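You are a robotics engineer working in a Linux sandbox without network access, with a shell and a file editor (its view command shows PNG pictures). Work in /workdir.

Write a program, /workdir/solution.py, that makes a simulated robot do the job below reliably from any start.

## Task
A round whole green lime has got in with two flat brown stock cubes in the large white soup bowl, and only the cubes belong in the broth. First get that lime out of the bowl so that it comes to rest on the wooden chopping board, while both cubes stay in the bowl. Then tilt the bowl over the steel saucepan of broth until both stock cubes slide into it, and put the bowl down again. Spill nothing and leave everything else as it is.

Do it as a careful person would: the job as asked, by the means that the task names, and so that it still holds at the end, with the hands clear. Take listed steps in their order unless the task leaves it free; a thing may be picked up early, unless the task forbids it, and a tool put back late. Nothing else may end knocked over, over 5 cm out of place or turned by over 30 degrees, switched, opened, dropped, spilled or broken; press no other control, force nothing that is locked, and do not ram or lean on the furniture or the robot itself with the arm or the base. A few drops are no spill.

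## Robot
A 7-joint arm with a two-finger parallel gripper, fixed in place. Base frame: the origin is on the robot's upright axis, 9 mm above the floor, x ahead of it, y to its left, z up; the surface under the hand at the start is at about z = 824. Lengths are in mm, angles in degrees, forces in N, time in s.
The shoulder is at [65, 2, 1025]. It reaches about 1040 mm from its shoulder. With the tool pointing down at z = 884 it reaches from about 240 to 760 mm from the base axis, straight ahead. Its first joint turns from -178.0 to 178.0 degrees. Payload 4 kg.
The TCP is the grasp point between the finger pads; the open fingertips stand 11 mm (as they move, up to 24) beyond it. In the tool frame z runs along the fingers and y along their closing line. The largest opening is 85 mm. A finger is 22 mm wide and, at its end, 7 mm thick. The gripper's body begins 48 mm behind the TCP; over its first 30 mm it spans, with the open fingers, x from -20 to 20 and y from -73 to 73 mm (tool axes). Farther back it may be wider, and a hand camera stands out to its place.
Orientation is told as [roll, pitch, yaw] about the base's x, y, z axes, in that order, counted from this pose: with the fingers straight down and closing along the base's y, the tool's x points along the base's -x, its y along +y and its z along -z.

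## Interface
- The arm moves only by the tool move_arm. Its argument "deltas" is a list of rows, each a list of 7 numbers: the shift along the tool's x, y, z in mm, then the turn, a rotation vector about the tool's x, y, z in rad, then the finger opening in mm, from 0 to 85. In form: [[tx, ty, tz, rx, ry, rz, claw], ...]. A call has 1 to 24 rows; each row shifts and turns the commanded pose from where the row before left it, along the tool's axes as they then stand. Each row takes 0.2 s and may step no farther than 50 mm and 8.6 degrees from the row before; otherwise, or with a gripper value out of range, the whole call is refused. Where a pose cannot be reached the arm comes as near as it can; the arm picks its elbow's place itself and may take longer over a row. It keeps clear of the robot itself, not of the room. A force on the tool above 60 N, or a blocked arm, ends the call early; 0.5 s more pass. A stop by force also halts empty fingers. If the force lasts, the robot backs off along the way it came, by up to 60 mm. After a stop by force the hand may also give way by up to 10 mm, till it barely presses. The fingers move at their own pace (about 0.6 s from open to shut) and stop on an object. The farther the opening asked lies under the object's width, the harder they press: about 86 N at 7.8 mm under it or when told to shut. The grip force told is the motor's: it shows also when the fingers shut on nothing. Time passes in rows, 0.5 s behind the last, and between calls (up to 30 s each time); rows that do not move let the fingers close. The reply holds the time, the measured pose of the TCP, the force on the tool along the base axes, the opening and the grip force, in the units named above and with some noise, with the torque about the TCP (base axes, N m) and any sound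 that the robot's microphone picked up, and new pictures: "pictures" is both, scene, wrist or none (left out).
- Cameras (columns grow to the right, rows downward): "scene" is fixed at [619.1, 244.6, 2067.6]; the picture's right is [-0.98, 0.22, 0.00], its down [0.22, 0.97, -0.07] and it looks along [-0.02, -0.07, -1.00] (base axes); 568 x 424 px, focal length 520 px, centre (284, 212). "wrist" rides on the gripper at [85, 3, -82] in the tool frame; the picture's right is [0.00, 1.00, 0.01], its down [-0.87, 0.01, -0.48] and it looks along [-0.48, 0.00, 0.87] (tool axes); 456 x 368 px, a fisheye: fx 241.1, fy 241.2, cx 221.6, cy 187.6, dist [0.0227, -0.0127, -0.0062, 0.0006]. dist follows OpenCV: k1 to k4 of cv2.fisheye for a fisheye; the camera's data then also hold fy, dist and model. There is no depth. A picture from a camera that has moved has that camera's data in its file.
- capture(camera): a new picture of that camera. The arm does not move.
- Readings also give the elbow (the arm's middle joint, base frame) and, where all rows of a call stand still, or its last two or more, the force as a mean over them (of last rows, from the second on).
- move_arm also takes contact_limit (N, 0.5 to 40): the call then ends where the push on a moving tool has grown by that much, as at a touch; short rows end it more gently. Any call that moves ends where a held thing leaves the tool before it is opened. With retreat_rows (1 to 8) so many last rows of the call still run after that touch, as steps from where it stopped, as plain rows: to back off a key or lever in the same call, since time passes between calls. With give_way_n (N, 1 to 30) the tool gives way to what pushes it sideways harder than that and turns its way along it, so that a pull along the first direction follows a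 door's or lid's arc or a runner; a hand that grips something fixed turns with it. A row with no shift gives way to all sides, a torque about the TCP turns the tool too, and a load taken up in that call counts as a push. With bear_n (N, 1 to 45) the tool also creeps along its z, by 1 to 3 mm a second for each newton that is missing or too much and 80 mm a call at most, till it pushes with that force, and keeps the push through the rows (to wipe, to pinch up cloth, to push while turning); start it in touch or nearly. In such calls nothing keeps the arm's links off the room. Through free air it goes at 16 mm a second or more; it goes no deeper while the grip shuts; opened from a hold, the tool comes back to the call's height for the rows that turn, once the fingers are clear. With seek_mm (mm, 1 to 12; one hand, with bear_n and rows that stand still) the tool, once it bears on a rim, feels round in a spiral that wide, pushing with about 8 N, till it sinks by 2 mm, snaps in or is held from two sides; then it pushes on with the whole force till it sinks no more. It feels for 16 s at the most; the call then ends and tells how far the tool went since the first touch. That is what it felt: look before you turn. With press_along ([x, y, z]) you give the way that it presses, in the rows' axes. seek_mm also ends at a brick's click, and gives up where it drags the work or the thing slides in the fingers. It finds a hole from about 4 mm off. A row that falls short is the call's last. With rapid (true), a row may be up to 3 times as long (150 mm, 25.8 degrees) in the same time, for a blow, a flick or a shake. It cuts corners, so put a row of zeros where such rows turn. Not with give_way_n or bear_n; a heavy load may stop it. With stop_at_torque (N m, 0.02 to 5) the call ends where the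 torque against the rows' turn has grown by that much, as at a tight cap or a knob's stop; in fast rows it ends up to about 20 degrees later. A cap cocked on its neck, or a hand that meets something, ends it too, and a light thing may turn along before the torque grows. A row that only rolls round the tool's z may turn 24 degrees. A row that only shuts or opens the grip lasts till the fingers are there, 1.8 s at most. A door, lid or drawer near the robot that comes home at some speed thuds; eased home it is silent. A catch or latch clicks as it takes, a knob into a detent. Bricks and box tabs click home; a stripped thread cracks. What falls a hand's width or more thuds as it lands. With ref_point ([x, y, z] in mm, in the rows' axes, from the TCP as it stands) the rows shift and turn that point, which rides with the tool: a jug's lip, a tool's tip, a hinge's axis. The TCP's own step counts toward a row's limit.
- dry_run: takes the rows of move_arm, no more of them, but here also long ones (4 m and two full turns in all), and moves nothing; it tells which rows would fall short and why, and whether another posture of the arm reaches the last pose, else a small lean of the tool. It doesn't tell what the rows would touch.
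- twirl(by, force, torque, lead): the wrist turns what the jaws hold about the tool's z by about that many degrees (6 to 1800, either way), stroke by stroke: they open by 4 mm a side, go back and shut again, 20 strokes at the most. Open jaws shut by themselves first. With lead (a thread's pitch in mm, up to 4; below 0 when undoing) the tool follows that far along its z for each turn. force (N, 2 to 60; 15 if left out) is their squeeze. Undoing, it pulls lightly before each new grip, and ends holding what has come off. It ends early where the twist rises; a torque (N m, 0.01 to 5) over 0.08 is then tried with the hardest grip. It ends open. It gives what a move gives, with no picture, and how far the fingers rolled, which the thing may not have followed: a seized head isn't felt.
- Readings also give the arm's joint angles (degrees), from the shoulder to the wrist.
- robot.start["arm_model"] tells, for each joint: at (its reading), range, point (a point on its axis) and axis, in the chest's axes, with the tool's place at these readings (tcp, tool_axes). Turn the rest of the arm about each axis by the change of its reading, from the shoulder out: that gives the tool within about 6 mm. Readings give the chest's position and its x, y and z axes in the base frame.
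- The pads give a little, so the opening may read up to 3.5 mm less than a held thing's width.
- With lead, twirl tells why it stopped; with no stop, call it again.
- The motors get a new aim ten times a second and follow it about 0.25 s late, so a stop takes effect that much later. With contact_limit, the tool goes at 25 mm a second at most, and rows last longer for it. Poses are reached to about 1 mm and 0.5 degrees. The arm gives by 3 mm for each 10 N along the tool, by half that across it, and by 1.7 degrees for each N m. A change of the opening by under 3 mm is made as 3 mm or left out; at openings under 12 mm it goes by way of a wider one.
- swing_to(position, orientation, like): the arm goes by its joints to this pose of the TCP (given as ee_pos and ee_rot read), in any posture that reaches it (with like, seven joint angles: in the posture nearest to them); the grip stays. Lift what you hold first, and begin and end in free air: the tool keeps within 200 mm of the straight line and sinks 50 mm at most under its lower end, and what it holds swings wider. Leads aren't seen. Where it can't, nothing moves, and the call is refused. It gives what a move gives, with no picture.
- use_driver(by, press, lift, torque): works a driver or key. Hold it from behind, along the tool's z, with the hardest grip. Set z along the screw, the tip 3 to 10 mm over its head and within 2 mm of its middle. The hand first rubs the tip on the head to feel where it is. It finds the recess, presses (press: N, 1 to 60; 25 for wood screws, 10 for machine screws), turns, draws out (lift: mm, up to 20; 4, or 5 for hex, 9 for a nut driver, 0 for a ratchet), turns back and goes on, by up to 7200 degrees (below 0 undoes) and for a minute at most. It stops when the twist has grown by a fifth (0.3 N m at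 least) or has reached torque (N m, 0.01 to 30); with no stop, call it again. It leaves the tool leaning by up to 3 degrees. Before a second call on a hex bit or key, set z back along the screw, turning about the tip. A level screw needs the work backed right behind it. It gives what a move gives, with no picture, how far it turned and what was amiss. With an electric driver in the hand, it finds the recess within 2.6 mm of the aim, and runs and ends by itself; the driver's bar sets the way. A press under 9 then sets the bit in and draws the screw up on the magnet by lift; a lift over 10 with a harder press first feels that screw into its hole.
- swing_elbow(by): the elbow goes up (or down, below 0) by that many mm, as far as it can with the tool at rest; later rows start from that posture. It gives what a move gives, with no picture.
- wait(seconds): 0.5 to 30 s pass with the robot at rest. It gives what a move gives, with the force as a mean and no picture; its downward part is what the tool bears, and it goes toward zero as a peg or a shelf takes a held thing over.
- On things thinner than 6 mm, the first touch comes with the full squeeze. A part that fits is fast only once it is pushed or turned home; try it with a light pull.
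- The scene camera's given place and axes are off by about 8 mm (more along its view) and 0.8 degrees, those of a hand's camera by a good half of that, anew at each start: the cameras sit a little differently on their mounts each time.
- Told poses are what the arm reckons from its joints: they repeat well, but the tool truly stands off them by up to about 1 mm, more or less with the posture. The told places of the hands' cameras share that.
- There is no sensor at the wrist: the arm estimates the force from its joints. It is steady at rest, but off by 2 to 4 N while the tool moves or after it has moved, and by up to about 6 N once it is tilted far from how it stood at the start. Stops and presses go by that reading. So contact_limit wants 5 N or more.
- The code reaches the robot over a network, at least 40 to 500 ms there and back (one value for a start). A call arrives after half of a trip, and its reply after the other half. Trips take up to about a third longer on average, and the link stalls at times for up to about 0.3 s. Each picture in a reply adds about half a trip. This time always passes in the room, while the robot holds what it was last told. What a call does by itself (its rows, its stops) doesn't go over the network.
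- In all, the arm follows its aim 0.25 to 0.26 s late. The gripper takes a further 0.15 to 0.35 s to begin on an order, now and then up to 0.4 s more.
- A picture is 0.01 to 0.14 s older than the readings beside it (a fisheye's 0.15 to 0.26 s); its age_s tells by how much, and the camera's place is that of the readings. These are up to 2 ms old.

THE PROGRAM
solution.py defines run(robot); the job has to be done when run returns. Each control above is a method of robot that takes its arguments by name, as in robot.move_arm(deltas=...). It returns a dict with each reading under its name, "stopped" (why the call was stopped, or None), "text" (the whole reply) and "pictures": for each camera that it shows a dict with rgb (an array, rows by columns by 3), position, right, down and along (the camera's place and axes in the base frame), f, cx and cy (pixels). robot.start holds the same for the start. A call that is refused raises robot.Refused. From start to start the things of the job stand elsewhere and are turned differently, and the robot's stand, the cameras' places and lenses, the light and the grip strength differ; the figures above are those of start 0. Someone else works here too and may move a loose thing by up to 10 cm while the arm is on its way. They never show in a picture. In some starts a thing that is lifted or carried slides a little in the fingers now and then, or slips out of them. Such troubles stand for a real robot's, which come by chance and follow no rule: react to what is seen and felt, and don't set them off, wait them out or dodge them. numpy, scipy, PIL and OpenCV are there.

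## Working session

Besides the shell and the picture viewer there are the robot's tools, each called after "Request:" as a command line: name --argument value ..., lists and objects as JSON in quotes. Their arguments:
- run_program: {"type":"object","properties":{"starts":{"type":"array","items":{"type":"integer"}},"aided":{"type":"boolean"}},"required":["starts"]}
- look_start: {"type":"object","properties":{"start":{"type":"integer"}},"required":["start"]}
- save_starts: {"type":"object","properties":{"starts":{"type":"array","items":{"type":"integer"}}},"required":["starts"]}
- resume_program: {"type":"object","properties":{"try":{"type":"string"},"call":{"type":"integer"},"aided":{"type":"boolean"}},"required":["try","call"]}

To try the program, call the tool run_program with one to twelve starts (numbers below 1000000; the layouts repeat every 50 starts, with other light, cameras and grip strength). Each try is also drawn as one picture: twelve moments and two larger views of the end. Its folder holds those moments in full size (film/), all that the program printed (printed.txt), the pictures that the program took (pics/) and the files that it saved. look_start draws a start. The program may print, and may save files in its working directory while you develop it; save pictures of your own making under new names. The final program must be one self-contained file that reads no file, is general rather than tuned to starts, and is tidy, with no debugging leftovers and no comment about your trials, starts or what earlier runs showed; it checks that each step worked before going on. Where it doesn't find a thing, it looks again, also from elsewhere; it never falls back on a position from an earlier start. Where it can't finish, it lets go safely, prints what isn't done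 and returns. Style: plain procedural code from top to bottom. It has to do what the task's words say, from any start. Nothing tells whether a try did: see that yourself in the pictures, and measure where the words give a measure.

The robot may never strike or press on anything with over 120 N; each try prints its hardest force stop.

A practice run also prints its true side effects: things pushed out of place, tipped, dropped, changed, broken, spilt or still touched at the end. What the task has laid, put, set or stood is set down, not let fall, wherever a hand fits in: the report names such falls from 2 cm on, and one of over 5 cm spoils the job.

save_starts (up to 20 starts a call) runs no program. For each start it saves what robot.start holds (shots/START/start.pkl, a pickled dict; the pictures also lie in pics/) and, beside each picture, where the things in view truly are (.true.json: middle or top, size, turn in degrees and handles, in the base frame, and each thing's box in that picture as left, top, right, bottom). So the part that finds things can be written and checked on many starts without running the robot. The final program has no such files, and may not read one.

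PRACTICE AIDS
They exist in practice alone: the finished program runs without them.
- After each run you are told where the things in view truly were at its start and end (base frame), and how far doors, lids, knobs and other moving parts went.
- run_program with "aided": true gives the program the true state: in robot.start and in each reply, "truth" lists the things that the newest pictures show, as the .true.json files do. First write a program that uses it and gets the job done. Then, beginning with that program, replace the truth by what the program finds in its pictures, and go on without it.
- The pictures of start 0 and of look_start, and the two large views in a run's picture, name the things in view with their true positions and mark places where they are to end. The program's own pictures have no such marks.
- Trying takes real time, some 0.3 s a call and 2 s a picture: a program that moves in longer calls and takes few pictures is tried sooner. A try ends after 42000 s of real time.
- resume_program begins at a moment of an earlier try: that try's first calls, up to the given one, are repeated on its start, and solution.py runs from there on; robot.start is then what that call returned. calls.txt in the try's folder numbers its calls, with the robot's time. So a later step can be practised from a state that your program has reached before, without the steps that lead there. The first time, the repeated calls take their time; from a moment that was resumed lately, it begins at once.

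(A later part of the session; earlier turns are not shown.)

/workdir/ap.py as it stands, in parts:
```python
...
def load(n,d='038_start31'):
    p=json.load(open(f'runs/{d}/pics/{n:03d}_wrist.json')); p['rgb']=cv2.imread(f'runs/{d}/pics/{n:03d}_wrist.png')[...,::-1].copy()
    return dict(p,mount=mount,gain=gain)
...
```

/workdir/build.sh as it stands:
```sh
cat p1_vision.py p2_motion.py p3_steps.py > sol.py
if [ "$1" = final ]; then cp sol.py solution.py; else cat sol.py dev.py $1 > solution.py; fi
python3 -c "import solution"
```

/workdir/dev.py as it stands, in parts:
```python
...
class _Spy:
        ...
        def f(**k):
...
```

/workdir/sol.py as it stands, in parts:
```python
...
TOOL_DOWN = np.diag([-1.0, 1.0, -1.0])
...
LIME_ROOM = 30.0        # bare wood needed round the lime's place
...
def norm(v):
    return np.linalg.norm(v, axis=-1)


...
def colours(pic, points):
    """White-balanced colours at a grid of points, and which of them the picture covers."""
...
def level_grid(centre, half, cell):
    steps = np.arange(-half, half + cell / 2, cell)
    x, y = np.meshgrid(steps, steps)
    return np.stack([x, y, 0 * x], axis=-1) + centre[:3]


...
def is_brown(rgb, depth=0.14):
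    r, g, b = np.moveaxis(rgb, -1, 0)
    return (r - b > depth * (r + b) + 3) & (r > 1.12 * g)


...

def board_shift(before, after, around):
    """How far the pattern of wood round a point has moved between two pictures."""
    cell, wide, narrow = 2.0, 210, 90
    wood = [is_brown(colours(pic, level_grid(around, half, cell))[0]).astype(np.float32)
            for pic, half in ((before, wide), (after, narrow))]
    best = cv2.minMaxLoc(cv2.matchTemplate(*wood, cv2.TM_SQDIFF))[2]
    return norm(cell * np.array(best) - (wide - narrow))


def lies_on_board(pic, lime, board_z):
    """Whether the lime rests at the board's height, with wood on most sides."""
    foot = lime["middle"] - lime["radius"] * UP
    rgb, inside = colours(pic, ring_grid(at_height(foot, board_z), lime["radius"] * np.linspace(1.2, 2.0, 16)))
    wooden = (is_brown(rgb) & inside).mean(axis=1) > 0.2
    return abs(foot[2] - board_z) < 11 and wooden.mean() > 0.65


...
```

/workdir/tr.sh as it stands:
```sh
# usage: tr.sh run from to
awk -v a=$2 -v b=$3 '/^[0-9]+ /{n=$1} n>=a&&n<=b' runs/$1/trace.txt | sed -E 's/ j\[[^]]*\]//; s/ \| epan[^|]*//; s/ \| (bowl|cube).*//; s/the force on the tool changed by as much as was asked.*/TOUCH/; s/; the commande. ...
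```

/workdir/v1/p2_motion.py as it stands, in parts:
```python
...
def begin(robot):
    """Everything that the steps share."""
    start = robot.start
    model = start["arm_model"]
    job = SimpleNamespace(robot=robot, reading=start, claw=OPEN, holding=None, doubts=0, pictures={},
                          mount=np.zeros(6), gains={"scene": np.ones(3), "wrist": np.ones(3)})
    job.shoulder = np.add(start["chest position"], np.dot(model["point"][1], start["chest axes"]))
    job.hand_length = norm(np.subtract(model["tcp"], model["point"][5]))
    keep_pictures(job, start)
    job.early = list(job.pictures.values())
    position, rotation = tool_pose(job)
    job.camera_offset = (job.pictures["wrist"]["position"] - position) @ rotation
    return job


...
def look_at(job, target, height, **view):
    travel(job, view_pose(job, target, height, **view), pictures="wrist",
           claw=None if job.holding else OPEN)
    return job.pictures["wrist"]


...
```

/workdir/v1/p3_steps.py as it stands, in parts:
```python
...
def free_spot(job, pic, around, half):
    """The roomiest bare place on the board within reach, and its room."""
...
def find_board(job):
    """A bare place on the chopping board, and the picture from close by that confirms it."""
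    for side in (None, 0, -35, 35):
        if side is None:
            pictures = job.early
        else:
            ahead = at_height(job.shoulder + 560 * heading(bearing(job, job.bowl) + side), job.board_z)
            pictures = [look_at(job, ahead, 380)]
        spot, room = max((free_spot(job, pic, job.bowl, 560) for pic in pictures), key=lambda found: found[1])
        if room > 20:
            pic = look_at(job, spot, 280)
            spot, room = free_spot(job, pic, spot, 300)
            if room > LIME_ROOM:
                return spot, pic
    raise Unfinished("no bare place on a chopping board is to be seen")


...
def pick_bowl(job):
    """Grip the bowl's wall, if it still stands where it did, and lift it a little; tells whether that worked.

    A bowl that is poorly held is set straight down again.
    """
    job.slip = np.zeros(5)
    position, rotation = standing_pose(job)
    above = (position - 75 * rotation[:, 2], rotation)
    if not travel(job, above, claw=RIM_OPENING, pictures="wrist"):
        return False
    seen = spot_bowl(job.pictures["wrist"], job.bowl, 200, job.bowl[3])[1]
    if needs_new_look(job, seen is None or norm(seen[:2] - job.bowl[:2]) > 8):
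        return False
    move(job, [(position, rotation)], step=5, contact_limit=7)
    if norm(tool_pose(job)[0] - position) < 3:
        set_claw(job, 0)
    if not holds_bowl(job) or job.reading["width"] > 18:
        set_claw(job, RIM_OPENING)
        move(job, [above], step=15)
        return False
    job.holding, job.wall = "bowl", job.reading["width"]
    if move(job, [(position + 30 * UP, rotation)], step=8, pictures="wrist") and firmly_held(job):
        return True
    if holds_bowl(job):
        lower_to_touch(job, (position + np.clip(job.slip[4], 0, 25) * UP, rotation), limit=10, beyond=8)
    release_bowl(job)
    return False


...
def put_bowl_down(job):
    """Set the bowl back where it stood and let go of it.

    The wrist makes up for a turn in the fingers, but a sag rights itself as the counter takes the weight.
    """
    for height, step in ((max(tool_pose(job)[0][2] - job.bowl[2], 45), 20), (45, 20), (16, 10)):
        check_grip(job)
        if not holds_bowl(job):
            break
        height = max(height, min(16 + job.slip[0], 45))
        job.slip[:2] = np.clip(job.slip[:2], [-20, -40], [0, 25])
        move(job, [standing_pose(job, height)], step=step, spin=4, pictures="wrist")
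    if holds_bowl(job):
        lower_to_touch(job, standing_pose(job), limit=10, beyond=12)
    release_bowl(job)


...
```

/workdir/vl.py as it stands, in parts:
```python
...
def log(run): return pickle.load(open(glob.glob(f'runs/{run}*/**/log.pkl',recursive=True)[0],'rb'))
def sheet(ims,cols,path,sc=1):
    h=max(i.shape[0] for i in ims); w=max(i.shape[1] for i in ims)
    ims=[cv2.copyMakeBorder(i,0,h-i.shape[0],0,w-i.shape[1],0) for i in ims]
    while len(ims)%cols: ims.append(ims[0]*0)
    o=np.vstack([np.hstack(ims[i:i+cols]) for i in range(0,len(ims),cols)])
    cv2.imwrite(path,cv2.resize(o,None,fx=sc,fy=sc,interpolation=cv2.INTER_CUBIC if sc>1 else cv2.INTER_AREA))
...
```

Request:
run_program --starts '[38,34]' --aided true

```text
start 38: the program ran to its end; ended at 152 s after 66 calls; force stops 0; side effects: none; picture: runs/041_start38/film.png
truly, at the start (base frame, mm): lime middle [389.0, 130.0, 873.0], turned -89.0 degrees; chopping board top [638.0, 43.0, 859.0], turned -85.0 degrees; soup bowl middle [387.0, 146.0, 870.0], turned -93.0 degrees; saucepan middle [589.0, 511.0, 892.0], turned 87.0 degrees; stock cube middle [400.0, 158.0, 852.0], turned -95.0 degrees; stock cube middle [374.0, 158.0, 852.0], turned -80.0 degrees; four zone key middle [313.0, 405.0, 843.0], slid to -0.0 (shut 0.0, open 1.0); three zone key middle [315.0, 447.0, 843.0], slid to -0.0 (shut 0.0, open 1.0); two zone key middle [317.0, 488.0, 843.0], slid to -0.0 (shut 0.0, open 1.0); one zone key middle [319.0, 530.0, 843.0], slid to -0.0 (shut 0.0, open 1.0)
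truly, at the end (base frame, mm): lime middle [570.0, 154.0, 882.0], turned -68.0 degrees; chopping board top [638.0, 43.0, 859.0], turned -85.0 degrees; soup bowl middle [386.0, 146.0, 870.0], turned -92.0 degrees; saucepan middle [589.0, 511.0, 892.0], turned 87.0 degrees; ginger piece middle [622.0, 127.0, 871.0], turned -85.0 degrees; small sauce bowl middle [690.0, 153.0, 876.0], turned -85.0 degrees; lime half middle [739.0, 56.0, 900.0], turned -86.0 degrees; spring onion middle [559.0, 90.0, 867.0], turned -85.0 degrees; teaspoon middle [573.0, 194.0, 866.0], turned -5.0 degrees; glass citrus juicer middle [733.0, 50.0, 883.0], turned 136.0 degrees; spring onion leaf middle [628.0, 15.0, 863.0], turned to 0.0 degrees (shut -70.0, open 70.0); spring onion middle [520.0, 104.0, 867.0], turned -85.0 degrees; oak chopping board middle [638.0, 43.0, 849.0], turned -85.0 degrees; spring onion leaf middle [630.0, -11.0, 868.0], turned to 0.0 degrees (shut -70.0, open 70.0); spring onion leaf middle [595.0, 1.0, 862.0], turned to 0.0 degrees (shut -70.0, open 70.0); spring onion leaf middle [613.0, -16.0, 867.0], turned to 0.0 degrees (shut -70.0, open 70.0)
truly, parts that move: four zone key slides from 0 (shut) to 1 (open) mm: -0 at the start, -0 to -0 on the way, -0 at the end; three zone key slides from 0 (shut) to 1 (open) mm: -0 at the start, -0 to -0 on the way, -0 at the end; two zone key slides from 0 (shut) to 1 (open) mm: -0 at the start, -0 to -0 on the way, -0 at the end; one zone key slides from 0 (shut) to 1 (open) mm: -0 at the start, -0 to -0 on the way, -0 at the end; spring onion leaf turns from -70 (shut) to 70 (open) degrees: 0 at the start, 0 to 0 on the way, 0 at the end; spring onion leaf turns from -70 (shut) to 70 (open) degrees: 0 at the start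, 0 to 0 on the way, 0 at the end; spring onion leaf turns from -70 (shut) to 70 (open) degrees: -0 at the start, -0 to -0 on the way, 0 at the end; spring onion leaf turns from -70 (shut) to 70 (open) degrees: 0 at the start, 0 to 0 on the way, 0 at the end

start 34: the program ran to its end; ended at 159 s after 65 calls; force stops 0; side effects: none; picture: runs/041_start34/film.png
truly, at the start (base frame, mm): lime middle [351.0, 165.0, 884.0], turned -78.0 degrees; chopping board top [618.0, 113.0, 871.0], turned -74.0 degrees; soup bowl middle [352.0, 182.0, 883.0], turned -86.0 degrees; saucepan middle [501.0, 449.0, 905.0], turned 172.0 degrees; stock cube middle [367.0, 192.0, 864.0], turned -95.0 degrees; stock cube middle [337.0, 192.0, 864.0], turned -73.0 degrees; lemongrass stalk middle [519.0, -141.0, 855.0], turned -2.0 degrees; pressed lime half middle [460.0, -254.0, 866.0], turned -16.0 degrees; lemongrass stalk middle [519.0, -168.0, 855.0], turned 0.0 degrees
truly, at the end (base frame, mm): lime middle [724.0, 11.0, 894.0], turned -77.0 degrees; chopping board top [618.0, 113.0, 871.0], turned -74.0 degrees; soup bowl middle [355.0, 182.0, 883.0], turned -83.0 degrees; saucepan middle [501.0, 449.0, 905.0], turned 172.0 degrees; spring onion leaf middle [621.0, 57.0, 881.0], turned to -0.0 degrees (shut -70.0, open 70.0); lime half middle [718.0, 145.0, 912.0], turned -75.0 degrees; spring onion leaf middle [606.0, 49.0, 879.0], turned to -0.0 degrees (shut -70.0, open 70.0); spring onion leaf middle [611.0, 56.0, 874.0], turned to -0.0 degrees (shut -70.0, open 70.0); spring onion leaf middle [615.0, 83.0, 875.0], turned to -0.0 degrees (shut -70.0, open 70.0); spring onion leaf middle [577.0, 54.0, 876.0], turned to 0.0 degrees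 (shut -70.0, open 70.0); spring onion leaf middle [583.0, 63.0, 875.0], turned to 0.0 degrees (shut -70.0, open 70.0); glass citrus juicer middle [713.0, 138.0, 895.0], turned 147.0 degrees; garlic clove middle [735.0, -184.0, 864.0], turned -66.0 degrees; oak chopping board middle [618.0, 113.0, 861.0], turned -74.0 degrees; garlic clove middle [685.0, -204.0, 864.0], turned -121.0 degrees; side plate middle [711.0, -205.0, 860.0], turned -86.0 degrees
truly, parts that move: spring onion leaf turns from -70 (shut) to 70 (open) degrees: 0 at the start, 0 to 0 on the way, 0 at the end; spring onion leaf turns from -70 (shut) to 70 (open) degrees: 0 at the start, 0 to 0 on the way, 0 at the end; spring onion leaf turns from -70 (shut) to 70 (open) degrees: -0.1 at the start, -0.1 to -0.1 on the way, -0.1 at the end; spring onion leaf turns from -70 (shut) to 70 (open) degrees: 0 at the start, 0 to 0 on the way, -0 at the end; spring onion leaf turns from -70 (shut) to 70 (open) degrees: -0.1 at the start, -0.1 to -0 on the way, -0 at the end; spring onion leaf turns from -70 (shut) to 70 (open) degrees: -0.1 at the start, -0.1 to -0 on the way, -0 at the end; four zone key slides from 0 (shut) to 1 (open) mm: -0 at the start, -0 to -0 on the way, -0 at the end; three zone key slides from 0 (shut) to 1 (open) mm: -0 at the start, -0 to -0 on the way, -0 at the end
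```

View /workdir/v/a.png

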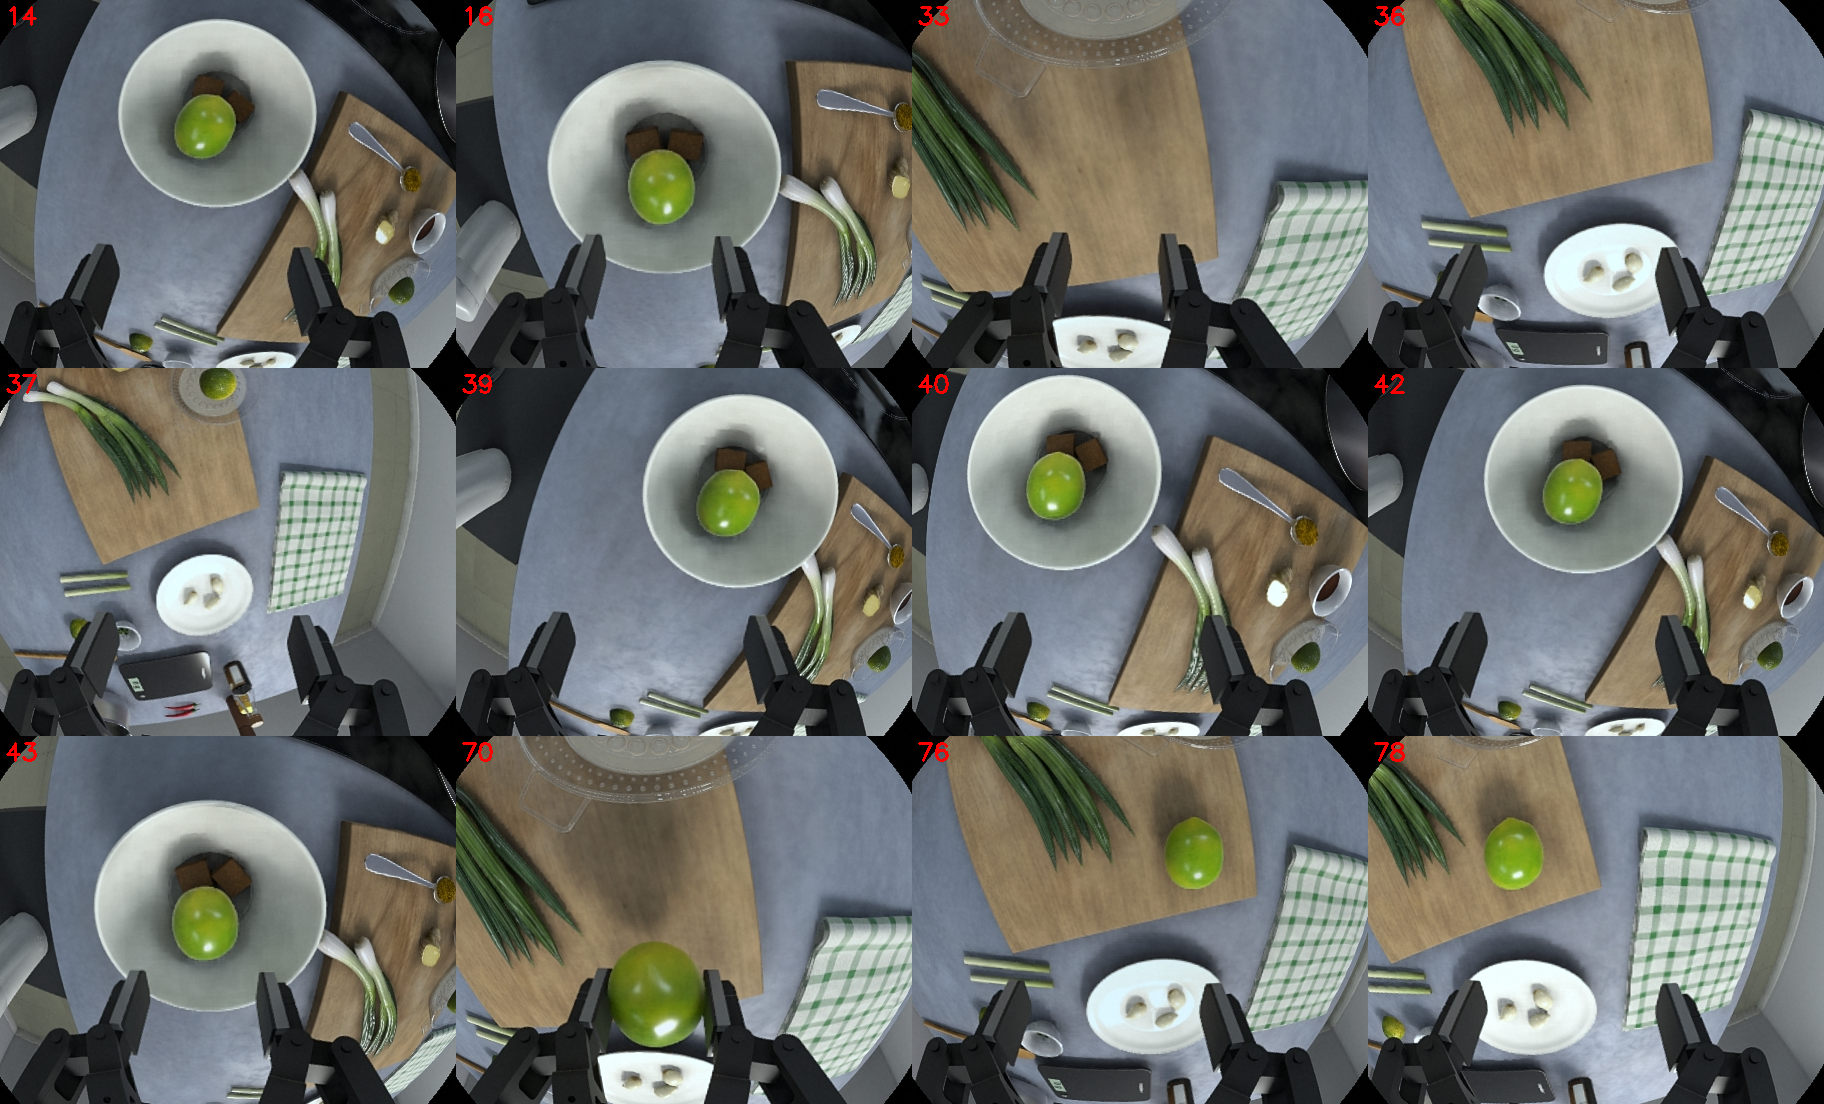

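```bash
cd /workdir && grep -n -E "board_shift|free_spot|find_board|holds_lime|carry_lime" runs/041_start38/trace.txt | cut -c1-220; grep -h board_shift runs/*/trace.txt | awk '{print $3}' | sort -n | uniq -c | tr '\n' ';'; cat vl.py; cat slips.sh; cat summ.py
```

```text
31:      free_spot -> ([560.8 152.9 858.9] 38.21)
32:      free_spot -> ([576.8 146.9 858.9] 41.04)
33:      free_spot -> ([580.8 146.9 858.9] 46.00)
34:      free_spot -> ([564.8 154.9 858.9] 36.00)
35:10 find_board t20 [ 586.   115.6 1055.5] F[0 0 3] w85.3 g0 j[10 32 -4 60  2 87 92] P 
37:      free_spot -> ([716.8 -83.1 858.9] 52.84)
38:      find_board -> ([716.8 -83.1 858.9] <pic>)
75:27 carry_lime t45 [530.9  37.1 942.9] F[-1  1  0] w46.9 g2 j[ 4 28 -1 90  1 62 79]  
77:28 carry_lime t49 [716.5 -83.9 913.6] F[-1 -1  1] w46.9 g1 j[-7 56  0 41  0 83 90] P 
79:      holds_lime -> True
80:      board_shift -> 26.08
81:29 carry_lime t51 [716.2 -83.6 974.2] F[ 0 -1  0] w46.9 g1 j[-7 55  0 31  0 93 90]  
83:      free_spot -> ([561.5 152.9 858.9] 38.00)
84:      free_spot -> ([577.5 146.9 858.9] 41.23)
85:      free_spot -> ([581.5 146.9 858.9] 46.00)
86:      free_spot -> ([565.5 154.9 858.9] 36.00)
87:30 find_board t54 [ 586.9  117.9 1055.6] F[ 0 -1  1] w46.9 g2 j[10 33 -5 60  2 88 92] P 
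89:      free_spot -> ([575.5 146.9 858.9] 44.72)
90:      find_board -> ([575.5 146.9 858.9] <pic>)
91:31 carry_lime t58 [575.4 146.6 913.3] F[-1 -2  2] w46.9 g2 j[13 37 -5 79  4 64 87] P 
93:      holds_lime -> True
94:      board_shift -> 0.00
103:      carry_lime -> None
     10 0.00;     15 2.00;     11 2.83;      4 4.00;      7 4.47;      2 6.00;      1 8.25;      1 10.00;      1 26.08;import pickle,sys,numpy as np,cv2,glob
def log(run): return pickle.load(open(glob.glob(f'runs/{run}*/**/log.pkl',recursive=True)[0],'rb'))
def sheet(ims,cols,path,sc=1):
    h=max(i.shape[0] for i in ims); w=max(i.shape[1] for i in ims)
    ims=[cv2.copyMakeBorder(i,0,h-i.shape[0],0,w-i.shape[1],0) for i in ims]
    while len(ims)%cols: ims.append(ims[0]*0)
    o=np.vstack([np.hstack(ims[i:i+cols]) for i in range(0,len(ims),cols)])
    cv2.imwrite(path,cv2.resize(o,None,fx=sc,fy=sc,interpolation=cv2.INTER_CUBIC if sc>1 else cv2.INTER_AREA))
if __name__=='__main__':
    ims=[]
    for tag,r in log(sys.argv[1]):
        for c,p in (r.get('pictures') or {}).items():
            if c in sys.argv[2]:
                im=p['rgb'][:,:,::-1].copy(); cv2.putText(im,tag,(5,20),0,0.6,(0,0,255),2); ims.append(im)
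    sheet(ims,4,'v/a.png',float(sys.argv[3]) if len(sys.argv)>3 else 1)
for d in runs/$1*; do echo $d; grep -E 'TRUESLIP|fit_slip' $d/trace.txt | sed -E 's/^([0-9]+ [a-z_]{4})[a-z_]* t([0-9]+) .* (w[0-9.]+ g[0-9]+) .*TRUESLIP/\n\1 \3/; s/ +fit_slip ->//' | tr -d '\n' | sed -E 's/([0-9][0-9] (pick|carr|pour|put_|lowe))/\n\1/g'; echo; done
import sys,glob,re
for d in sorted(glob.glob(f'runs/{sys.argv[1]}*'),key=lambda d:int(d.split('start')[1])):
    T=open(d+'/trace.txt').read().split('\n')
    g=lambda n:[l.split('-> ')[1] for l in T if l.strip().startswith(n+' ->')]
    tf=lambda n:''.join(x[0] for x in g(n))
    sl=[[float(x) for x in re.findall(r'-?\d+\.?\d*',l)] for l in g('fit_slip')]
    W=[re.search(r' w([\d.]+) g(\d+)',l).groups() for l in T if re.match(r'\d+ (pour|carry_to_pan|put_bowl_down) .* P ',l)]
    odd=[l.split(' t')[0]+':'+l.split("['")[-1][:60] for l in T if ("['" in l or '["' in l) and not ('lower_to_touch' in l and 'force on the tool changed' in l)]
    print(d[5:],'lime',tf('grip_lime'),[re.search(r' w([\d.]+ g\d+)',l)[1] for l in T if re.match(r'\d+ (carry_lime) ',l)],g('board_shift'),tf('lies_on_board'),'bowl',tf('pick_bowl'),tf('carry_to_pan'),'cubes',tf('count_cubes'),tf('shows_cubes'),'spill',tf('shows_spill'),
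      'g',W and W[0][1],'w',W and (min(float(w[0]) for w in W),max(float(w[0]) for w in W)),'slip',sl and ('%.2f'%min(s[0] for s in sl),*[round(max((s[k] for s in sl),key=abs)) for k in (1,2,5)]),odd or '')
```

```bash
cd /workdir && cat > x8.py <<'E'
import sys
from vl import *
from sol import *
def pic(r,st=None):
    st=st or r['_state']; return dict(r['pictures']['wrist'],mount=st['mount'],gain=st['gains']['wrist'])
L=log('041_start38'); st=L[28][1]['_state']
a,b=pic(L[10][1],st),pic(L[28][1])
spot=np.array([716.8,-83.1,858.9]); R=Rotation.from_euler('xyz',L[28][1]['ee_rot'],degrees=True).as_matrix()@TOOL_DOWN
ar=spot+100*R[:,0]
ims=[]
for p in (a,b):
    rgb,ins=colours(p,level_grid(ar,210,1.0)); im=np.clip(rgb[:,:,::-1],0,255).astype(np.uint8).copy()
    m=np.repeat((is_brown(rgb)*255).astype(np.uint8)[...,None],3,2)
    for q in (im,m): cv2.rectangle(q,(120,120),(300,300),(0,0,255),1); ims.append(q)
sheet(ims,4,'v/a.png')
print(board_shift(a,b,ar),st['gains'])
E
python3 x8.py
```

```text
23.323807579381203 {'scene': array([0.99675477, 0.98688757, 1.01682067]), 'wrist': array([1.00563904, 1.01694024, 0.97846543])}
```

View /workdir/v/a.png

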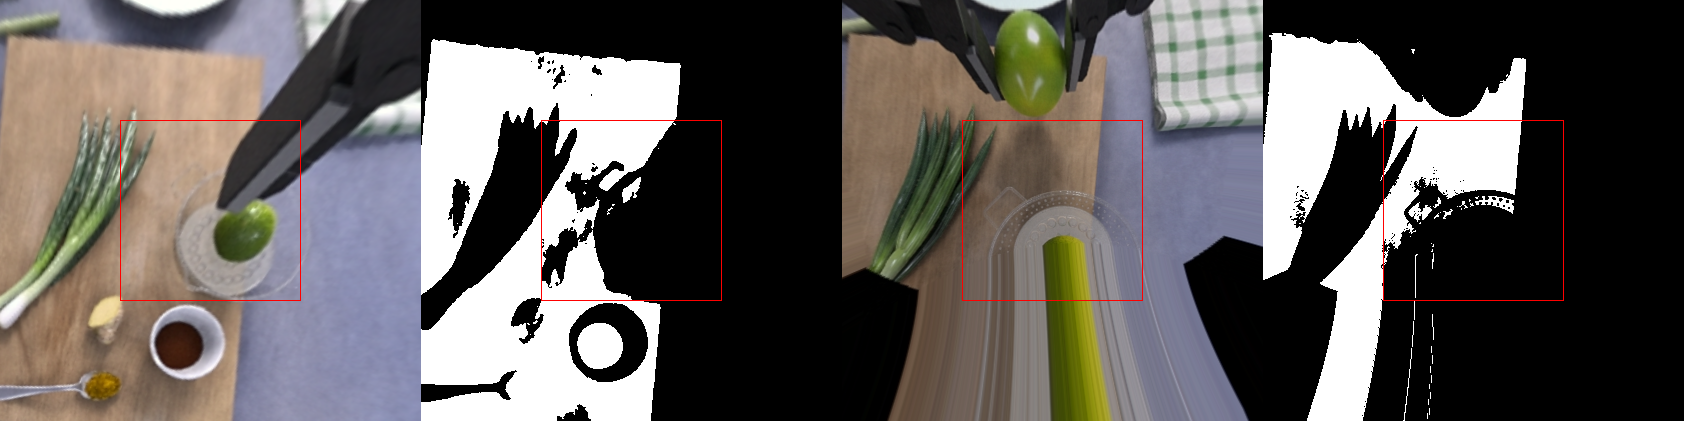

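```bash
cd /workdir && for i in 053 057 060 065 070 074 081; do python3 -c "
import json;print($((10#$i)),json.load(open('runs/040_start38/pics/${i}_wrist.json'))['position'])"; done; sh slips.sh 041_start38 | cut -c1-150; for r in 034 035 036 037 038 039 041; do python3 summ.py $r | cut -c1-330; done
```

```text
53 [297.9, 271.1, 1030.2]
57 [327.0, 260.6, 991.8]
60 [351.4, 287.6, 1123.9]
65 [338.9, 291.6, 1150.7]
70 [249.6, 303.3, 1030.8]
74 [278.9, 296.3, 991.1]
81 [267.7, 298.4, 991.7]
runs/041_start38

45 pick w11.9 g24 [ 1.7  0.8 -0.6] tilt 1/0 (0.67 [ 0.3  1.3 -1.9 -1.1 -0.6])
46 carr w11.9 g24 [ 1.5  0.8 -0.4] tilt 1/0
47 carr w13.3 g24 [ 1.3 -3.4  4.9] tilt 4/0 (0.71 [ 5.2 -0.2 -2.5 -2.4 -2.6])
48 pour w12.9 g23 [ 1.  -1.8  3.1] tilt 38/36 (0.71 [ 5.2  0.  -2.7 -2.  -7.3])
49 pour w10.9 g24 [-1.5  1.5 -0.2] tilt 63/66 (0.74 [-1.7 -1.2 -1.8 -0.8 -1.1])
50 pour w10.9 g23 [-1.9  1.  -0.4] tilt 86/88 (0.73 [-2.3 -1.6 -0.9  0.1  0.9])
51 pour w10.9 g24 [-1.2  1.6 -0.4] tilt 102/105 (0.70 [-2.1 -0.6 -0.4 -0.4 -0.5])
52 pour w10.5 g24 [-2.1  1.6  1.8] tilt 3/1 (0.71 [-2.4 -4.  -0.  -0.2  2.8])
53 put_ w10.5 g24 [-2.7  1.4  1.5] tilt 1/4 (0.66 [-3.1 -2.2  0.7 -0.7  4.7])
54 put_ w10.5 g24 [-3.1  2.2  1.8] tilt 2/3 (0.64 [-2.9 -2.1 -0.   0.7  5.9])
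55 put_ w10.5 g24 [-2.9  1.6  1.8] tilt 1/3
56 lowe w10.5 g24 [-2.2  2.3  1.3] tilt 1/357 rele w18.0 g0 [-1.4  2.9  0.6] tilt 0/458 rele w29.9 g0 [-0.6  2.4  0.5] tilt 0/4
034_start17 lime T ['41.3 g2', '41.3 g2'] ['2.83'] FTT bowl TTT FFT cubes 2220 F spill F g 77 w (3.2, 9.7) slip ('0.55', -8, -16, 24) 
034_start100 lime T ['43.2 g3', '43.2 g3'] ['10.00'] FTT bowl FT T cubes 220 F spill F g 88 w (9.5, 16.4) slip ('0.56', 9, -4, 11) 
034_start103 lime T ['42.8 g1', '42.8 g2'] ['2.83'] FTT bowl T T cubes 20 F spill F g 56 w (11.2, 11.2) slip ('0.57', -2, 2, -5) 
034_start105 lime T ['46.8 g2', '46.8 g3'] ['2.83'] FTT bowl T T cubes 20 F spill F g 29 w (3.3, 9.6) slip ('0.55', -10, -22, 29) ['31 lower_to_touch:stopped in row 10: the held thing left the tool; the command']
034_start106 lime T ['46.8 g2'] ['0.00'] FTT bowl T T cubes 20 F spill F g 59 w (10.9, 12.0) slip ('0.61', -3, -3, -4) 
034_start110 lime T ['47.6 g2'] ['6.00'] FTT bowl T T cubes 20 F spill F g 71 w (12.0, 12.0) slip ('0.60', -1, -2, -6) 
034_start111 lime T ['47.6 g4', '47.6 g3'] ['2.00'] FTT bowl T T cubes 20 F spill F g 90 w (9.6, 12.0) slip ('0.52', -6, 3, 9) 
034_start112 lime T ['44.5 g4'] ['0.00'] FTT bowl T T cubes 20 F spill F g 71 w (12.5, 12.9) slip ('0.58', -2, 2, -7) 
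034_start113 lime T ['43.9 g2', '43.9 g2'] ['2.00'] FTT bowl FT T cubes 220 F spill F g 31 w (0.0, 10.4) slip ('0.64', -6, -2, 34) ['43 put_bowl_down:stopped in row 5: the held thing left the tool; the commande']
034_start114 lime T ['42.8 g2'] ['2.00'] FTT bowl T T cubes 20 F spill F g 33 w (12.4, 12.8) slip ('0.57', 1, 2, -6) 
034_start115 lime T ['43.3 g3'] ['0.00'] FTT bowl T T cubes 20 F spill F g 90 w (12.4, 12.4) slip ('0.66', -4, 2, -4) 
034_start118 lime T ['47.5 g2', '47.5 g1'] ['2.00'] FTT bowl T T cubes 20 F spill F g 78 w (10.3, 12.0) slip ('0.56', -6, 2, 6) 
035_start100 lime T ['43.6 g3'] ['2.00'] FTT bowl T T cubes 20 F spill F g 91 w (9.5, 10.8) slip ('0.59', -6, -4, 14) 
035_start113 lime T ['44.5 g2', '44.5 g2'] ['2.83'] FTT bowl T T cubes 20 F spill F g 42 w (10.4, 12.0) slip ('0.58', -3, 3, -9) 
035_start155 lime T ['46.4 g2', '46.4 g2'] ['4.00'] FTT bowl T T cubes 20 F spill F g 46 w (12.0, 12.0) slip ('0.60', 4, 2, -10) ['29 lower_to_touch:stopped in row 10: the held thing left the tool; the command']
035_start160 lime T ['48.0 g2'] ['2.00'] FTT bowl T T cubes 20 F spill F g 55 w (9.6, 12.0) slip ('0.59', -4, -2, 4) 
035_start163 lime T ['44.4 g2', '44.4 g3'] ['4.00'] FTT bowl T T cubes 20 F spill F g 55 w (12.0, 12.0) slip ('0.57', -1, 2, -4) 
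035_start167 lime T ['41.2 g3', '41.2 g3'] ['2.83'] FTT bowl T T cubes 20 F spill F g 49 w (9.6, 10.8) slip ('0.57', -5, -2, 15) 
036_start113 lime  [] []  bowl   cubes   spill  g [] w [] slip ('0.71', 11, 3, 0) 
037_start113 lime  [] []  bowl   cubes   spill  g [] w [] slip ('0.63', 2, -1, -9) 
039_start25 lime T ['45.2 g2', '45.2 g2'] ['2.00'] FTT bowl T T cubes 20 F spill F g 63 w (12.0, 12.7) slip ('0.64', -4, -4, -5) 
039_start31 lime T ['43.5 g3'] ['0.00'] FTT bowl T T cubes 20 F spill F g 82 w (11.3, 11.9) slip ('0.58', -5, -5, 6) 
039_start103 lime T ['42.0 g6', '42.0 g6'] ['4.47'] FTT bowl T T cubes 20 F spill F g 55 w (10.8, 10.8) slip ('0.56', -3, -1, -6) 
041_start34 lime T ['45.2 g2', '45.2 g2'] ['4.47'] FTT bowl T T cubes 20 F spill F g 45 w (12.0, 12.0) slip ('0.64', -1, 2, -7) 
041_start38 lime T ['46.9 g2', '46.9 g1', '46.9 g1', '46.9 g2'] ['26.08', '0.00'] FTT bowl T T cubes 20 F spill F g 24 w (10.5, 13.3) slip ('0.64', 5, -4, -7) Traceback (most recent call last):
  File "/workdir/summ.py", line 3, in <module>
    T=open(d+'/trace.txt').read().split('\n')
      ~~~~^^^^^^^^^^^^^^^^
FileNotFoundError: [Errno 2] No such file or directory: 'runs/038_start20/trace.txt'
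```

```bash
cd /workdir && python3 - <<'E'
import re
s=open('p1_vision.py').read()
old=s[s.index('def board_shift'):s.index('def lies_on_board')]
new='''def board_shift(before, after, around):
    """How far the pattern of wood round a point has moved between two pictures."""
    cell, wide, narrow = 2.0, 210, 90
    old = is_brown(colours(before, level_grid(around, wide, cell))[0], 0.1)
    rgb, inside = colours(after, level_grid(around, narrow, cell))
    old, new, inside = (image.astype(np.float32) for image in (old, is_brown(rgb, 0.1), inside))
    best = cv2.minMaxLoc(cv2.matchTemplate(old, new, cv2.TM_SQDIFF, mask=inside))[2]
    return norm(cell * np.array(best) - (wide - narrow))


'''
open('p1_vision.py','w').write(s.replace(old,new))
E
sh build.sh && cat > x9.py <<'E'
import sys,re,os
from vl import *
from sol import *
def pic(r,st): return dict(r['pictures']['wrist'],mount=st['mount'],gain=st['gains']['wrist'])
for d in sorted(glob.glob('runs/03[3459]*')+glob.glob('runs/041*')):
    if not os.path.exists(d+'/trace.txt'): continue
    T=open(d+'/trace.txt').read()
    m=re.search(r'find_board -> \(\[([^\]]*)\]',T); o=re.search(r'board_shift -> (.*)',T)
    if not(m and o): continue
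    spot=np.array(m[1].split(),float); L=log(d[5:])
    a=next(r for t,r in L if 'find_board' in t and r.get('pictures')); b=next(r for t,r in L if 'carry_lime' in t and r.get('pictures'))
    R=Rotation.from_euler('xyz',b['ee_rot'],degrees=True).as_matrix()@TOOL_DOWN; st=b['_state']
    fs=re.findall(r'free_spot -> \(\[([^\]]*)\] ([\d.]+)',T[:T.index('find_board ->')])
    first=max(fs[:-1],key=lambda f:float(f[1]))
    print(d,o[1],'%.1f'%board_shift(pic(a,st),pic(b,st),spot+100*R[:,0]),'jump %.0f'%norm(np.array(first[0].split(),float)-spot),first[1],fs[-1][1])
E
python3 x9.py; sh tr.sh 041_start38 42 48 | cut -c1-200
```

```text
runs/033_start12 0.00 0.0 jump 3 55.03 50.12
runs/033_start17 2.83 2.8 jump 39 60.17 60.00
runs/033_start5 2.00 8.9 jump 10 59.23 58.55
runs/033_start54 2.83 2.8 jump 12 48.04 50.64
runs/033_start56 2.00 2.0 jump 16 60.00 60.00
runs/033_start58 8.25 0.0 jump 135 60.17 50.00
runs/034_start100 10.00 2.0 jump 134 49.48 52.15
runs/034_start103 2.83 2.8 jump 143 50.36 55.61
runs/034_start105 2.83 2.0 jump 26 58.24 60.83
runs/034_start106 0.00 0.0 jump 39 55.32 46.04
runs/034_start110 6.00 6.0 jump 130 59.23 48.66
runs/034_start111 2.00 2.0 jump 13 60.00 60.53
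runs/034_start112 0.00 0.0 jump 3 55.03 50.12
runs/034_start113 2.00 2.0 jump 24 60.17 60.00
runs/034_start114 2.00 2.0 jump 10 51.61 50.00
runs/034_start115 0.00 0.0 jump 4 54.59 51.22
runs/034_start118 2.00 2.0 jump 3 61.22 60.00
runs/034_start17 2.83 4.0 jump 39 60.17 60.00
runs/035_start100 2.00 2.0 jump 8 49.68 48.37
runs/035_start113 2.83 0.0 jump 23 60.17 60.83
runs/035_start155 4.00 2.8 jump 18 60.30 59.23
runs/035_start160 2.00 0.0 jump 4 53.25 49.48
runs/035_start163 4.00 4.0 jump 4 60.17 59.40
runs/035_start167 2.83 4.0 jump 14 60.00 60.00
runs/039_start103 4.47 4.0 jump 141 50.16 55.71
runs/039_start25 2.00 2.0 jump 20 60.17 60.17
runs/039_start31 0.00 0.0 jump 6 50.00 49.03
runs/041_start34 4.47 2.0 jump 28 60.93 60.17
runs/041_start38 26.08 8.5 jump 267 46.00 52.84

42 pick_bowl t79 [297.8 180.4 953.4] F[1 0 2] w29.9 g0 P T lime [570 154 882] t0
 spot_bowl -> (0.62 [386.7 146.7 901. 69.1])
43 pick_bowl t82 [326.7 167.7 884.4] F[0 0 5] w29.9 g0 T lime [570 154 882] t0
44 pick_bowl t84 [326.6 167.7 884.5] F[1 0 6] w11.9 g23 T lime [570 154 882] t0
45 pick_bowl t86 [326.7 169.5 914.8] F[ 0 0 -7] w11.9 g24 P TRUESLIP [ 1.7 0.8 -0.6] tilt 1/0 T lime [570 154 882] t0
 fit_slip -> (0.67 [ 0.3 1.3 -1.9 -1.1 -0.6])
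 pick_bowl -> True
46 carry_to_pan t89 [ 381.2 217.3 1050. ] F[ 0 -1 -7] w11.9 g24 TRUESLIP [ 1.5 0.8 -0.4] tilt 1/0 T lime [570 154 882] t0
47 carry_to_pan t94 [ 527.9 353.4 1069.7] F[-3 0 -5] w13.3 g24 P TRUESLIP [ 1.3 -3.4 4.9] tilt 4/0 T lime [570 154 882] t0
 fit_slip -> (0.71 [ 5.2 -0.2 -2.5 -2.4 -2.6])
 spot_pan -> (0.62 [583.5 420.9 940.4 90.1])
 carry_to_pan -> True
 choose_lip_side -> 30
48 pour t98 [ 499. 473.9 1054.4] F[-1 0 -6] w12.9 g23 P TRUESLIP [ 1. -1.8 3.1] tilt 38/36 T lime [570 154 882] t0
 fit_slip -> (0.71 [ 5.2 0. -2.7 -2. -7.3])
```

```bash
cd /workdir && python3 - <<'E'
s=open('p3_steps.py').read()
old='''        if room > 20:
            pic = look_at(job, spot, 280)
            spot, room = free_spot(job, pic, spot, 300)
            if room > LIME_ROOM:
                return spot, pic
'''
new='''        for half in (300, 100):
            if room > 20:
                pic = look_at(job, spot, 280)
                spot, room = free_spot(job, pic, spot, half)
        if room > LIME_ROOM:
            return spot, pic
'''
assert old in s; s=s.replace(old,new)
old='''    job.holding, job.wall = "bowl", job.reading["width"]
'''
new=old+'''    job.home = job.home or tuple(job.bowl[:2])
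'''
assert old in s; s=s.replace(old,new)
old='''    """Set the bowl back where it stood and let go of it.

    The wrist makes up for a turn in the fingers, but a sag rights itself as the counter takes the weight.
    """
'''
new=old.replace('where it stood','where it was first gripped')+'''    job.bowl[:2] = job.home
'''
assert old in s; s=s.replace(old,new)
open('p3_steps.py','w').write(s)
s=open('p2_motion.py').read()
old='holding=None, doubts=0, pictures={},'
assert old in s; s=s.replace(old,'holding=None, home=None, doubts=0, pictures={},')
open('p2_motion.py','w').write(s)
E
sh build.sh
```

```text
(no output)
```

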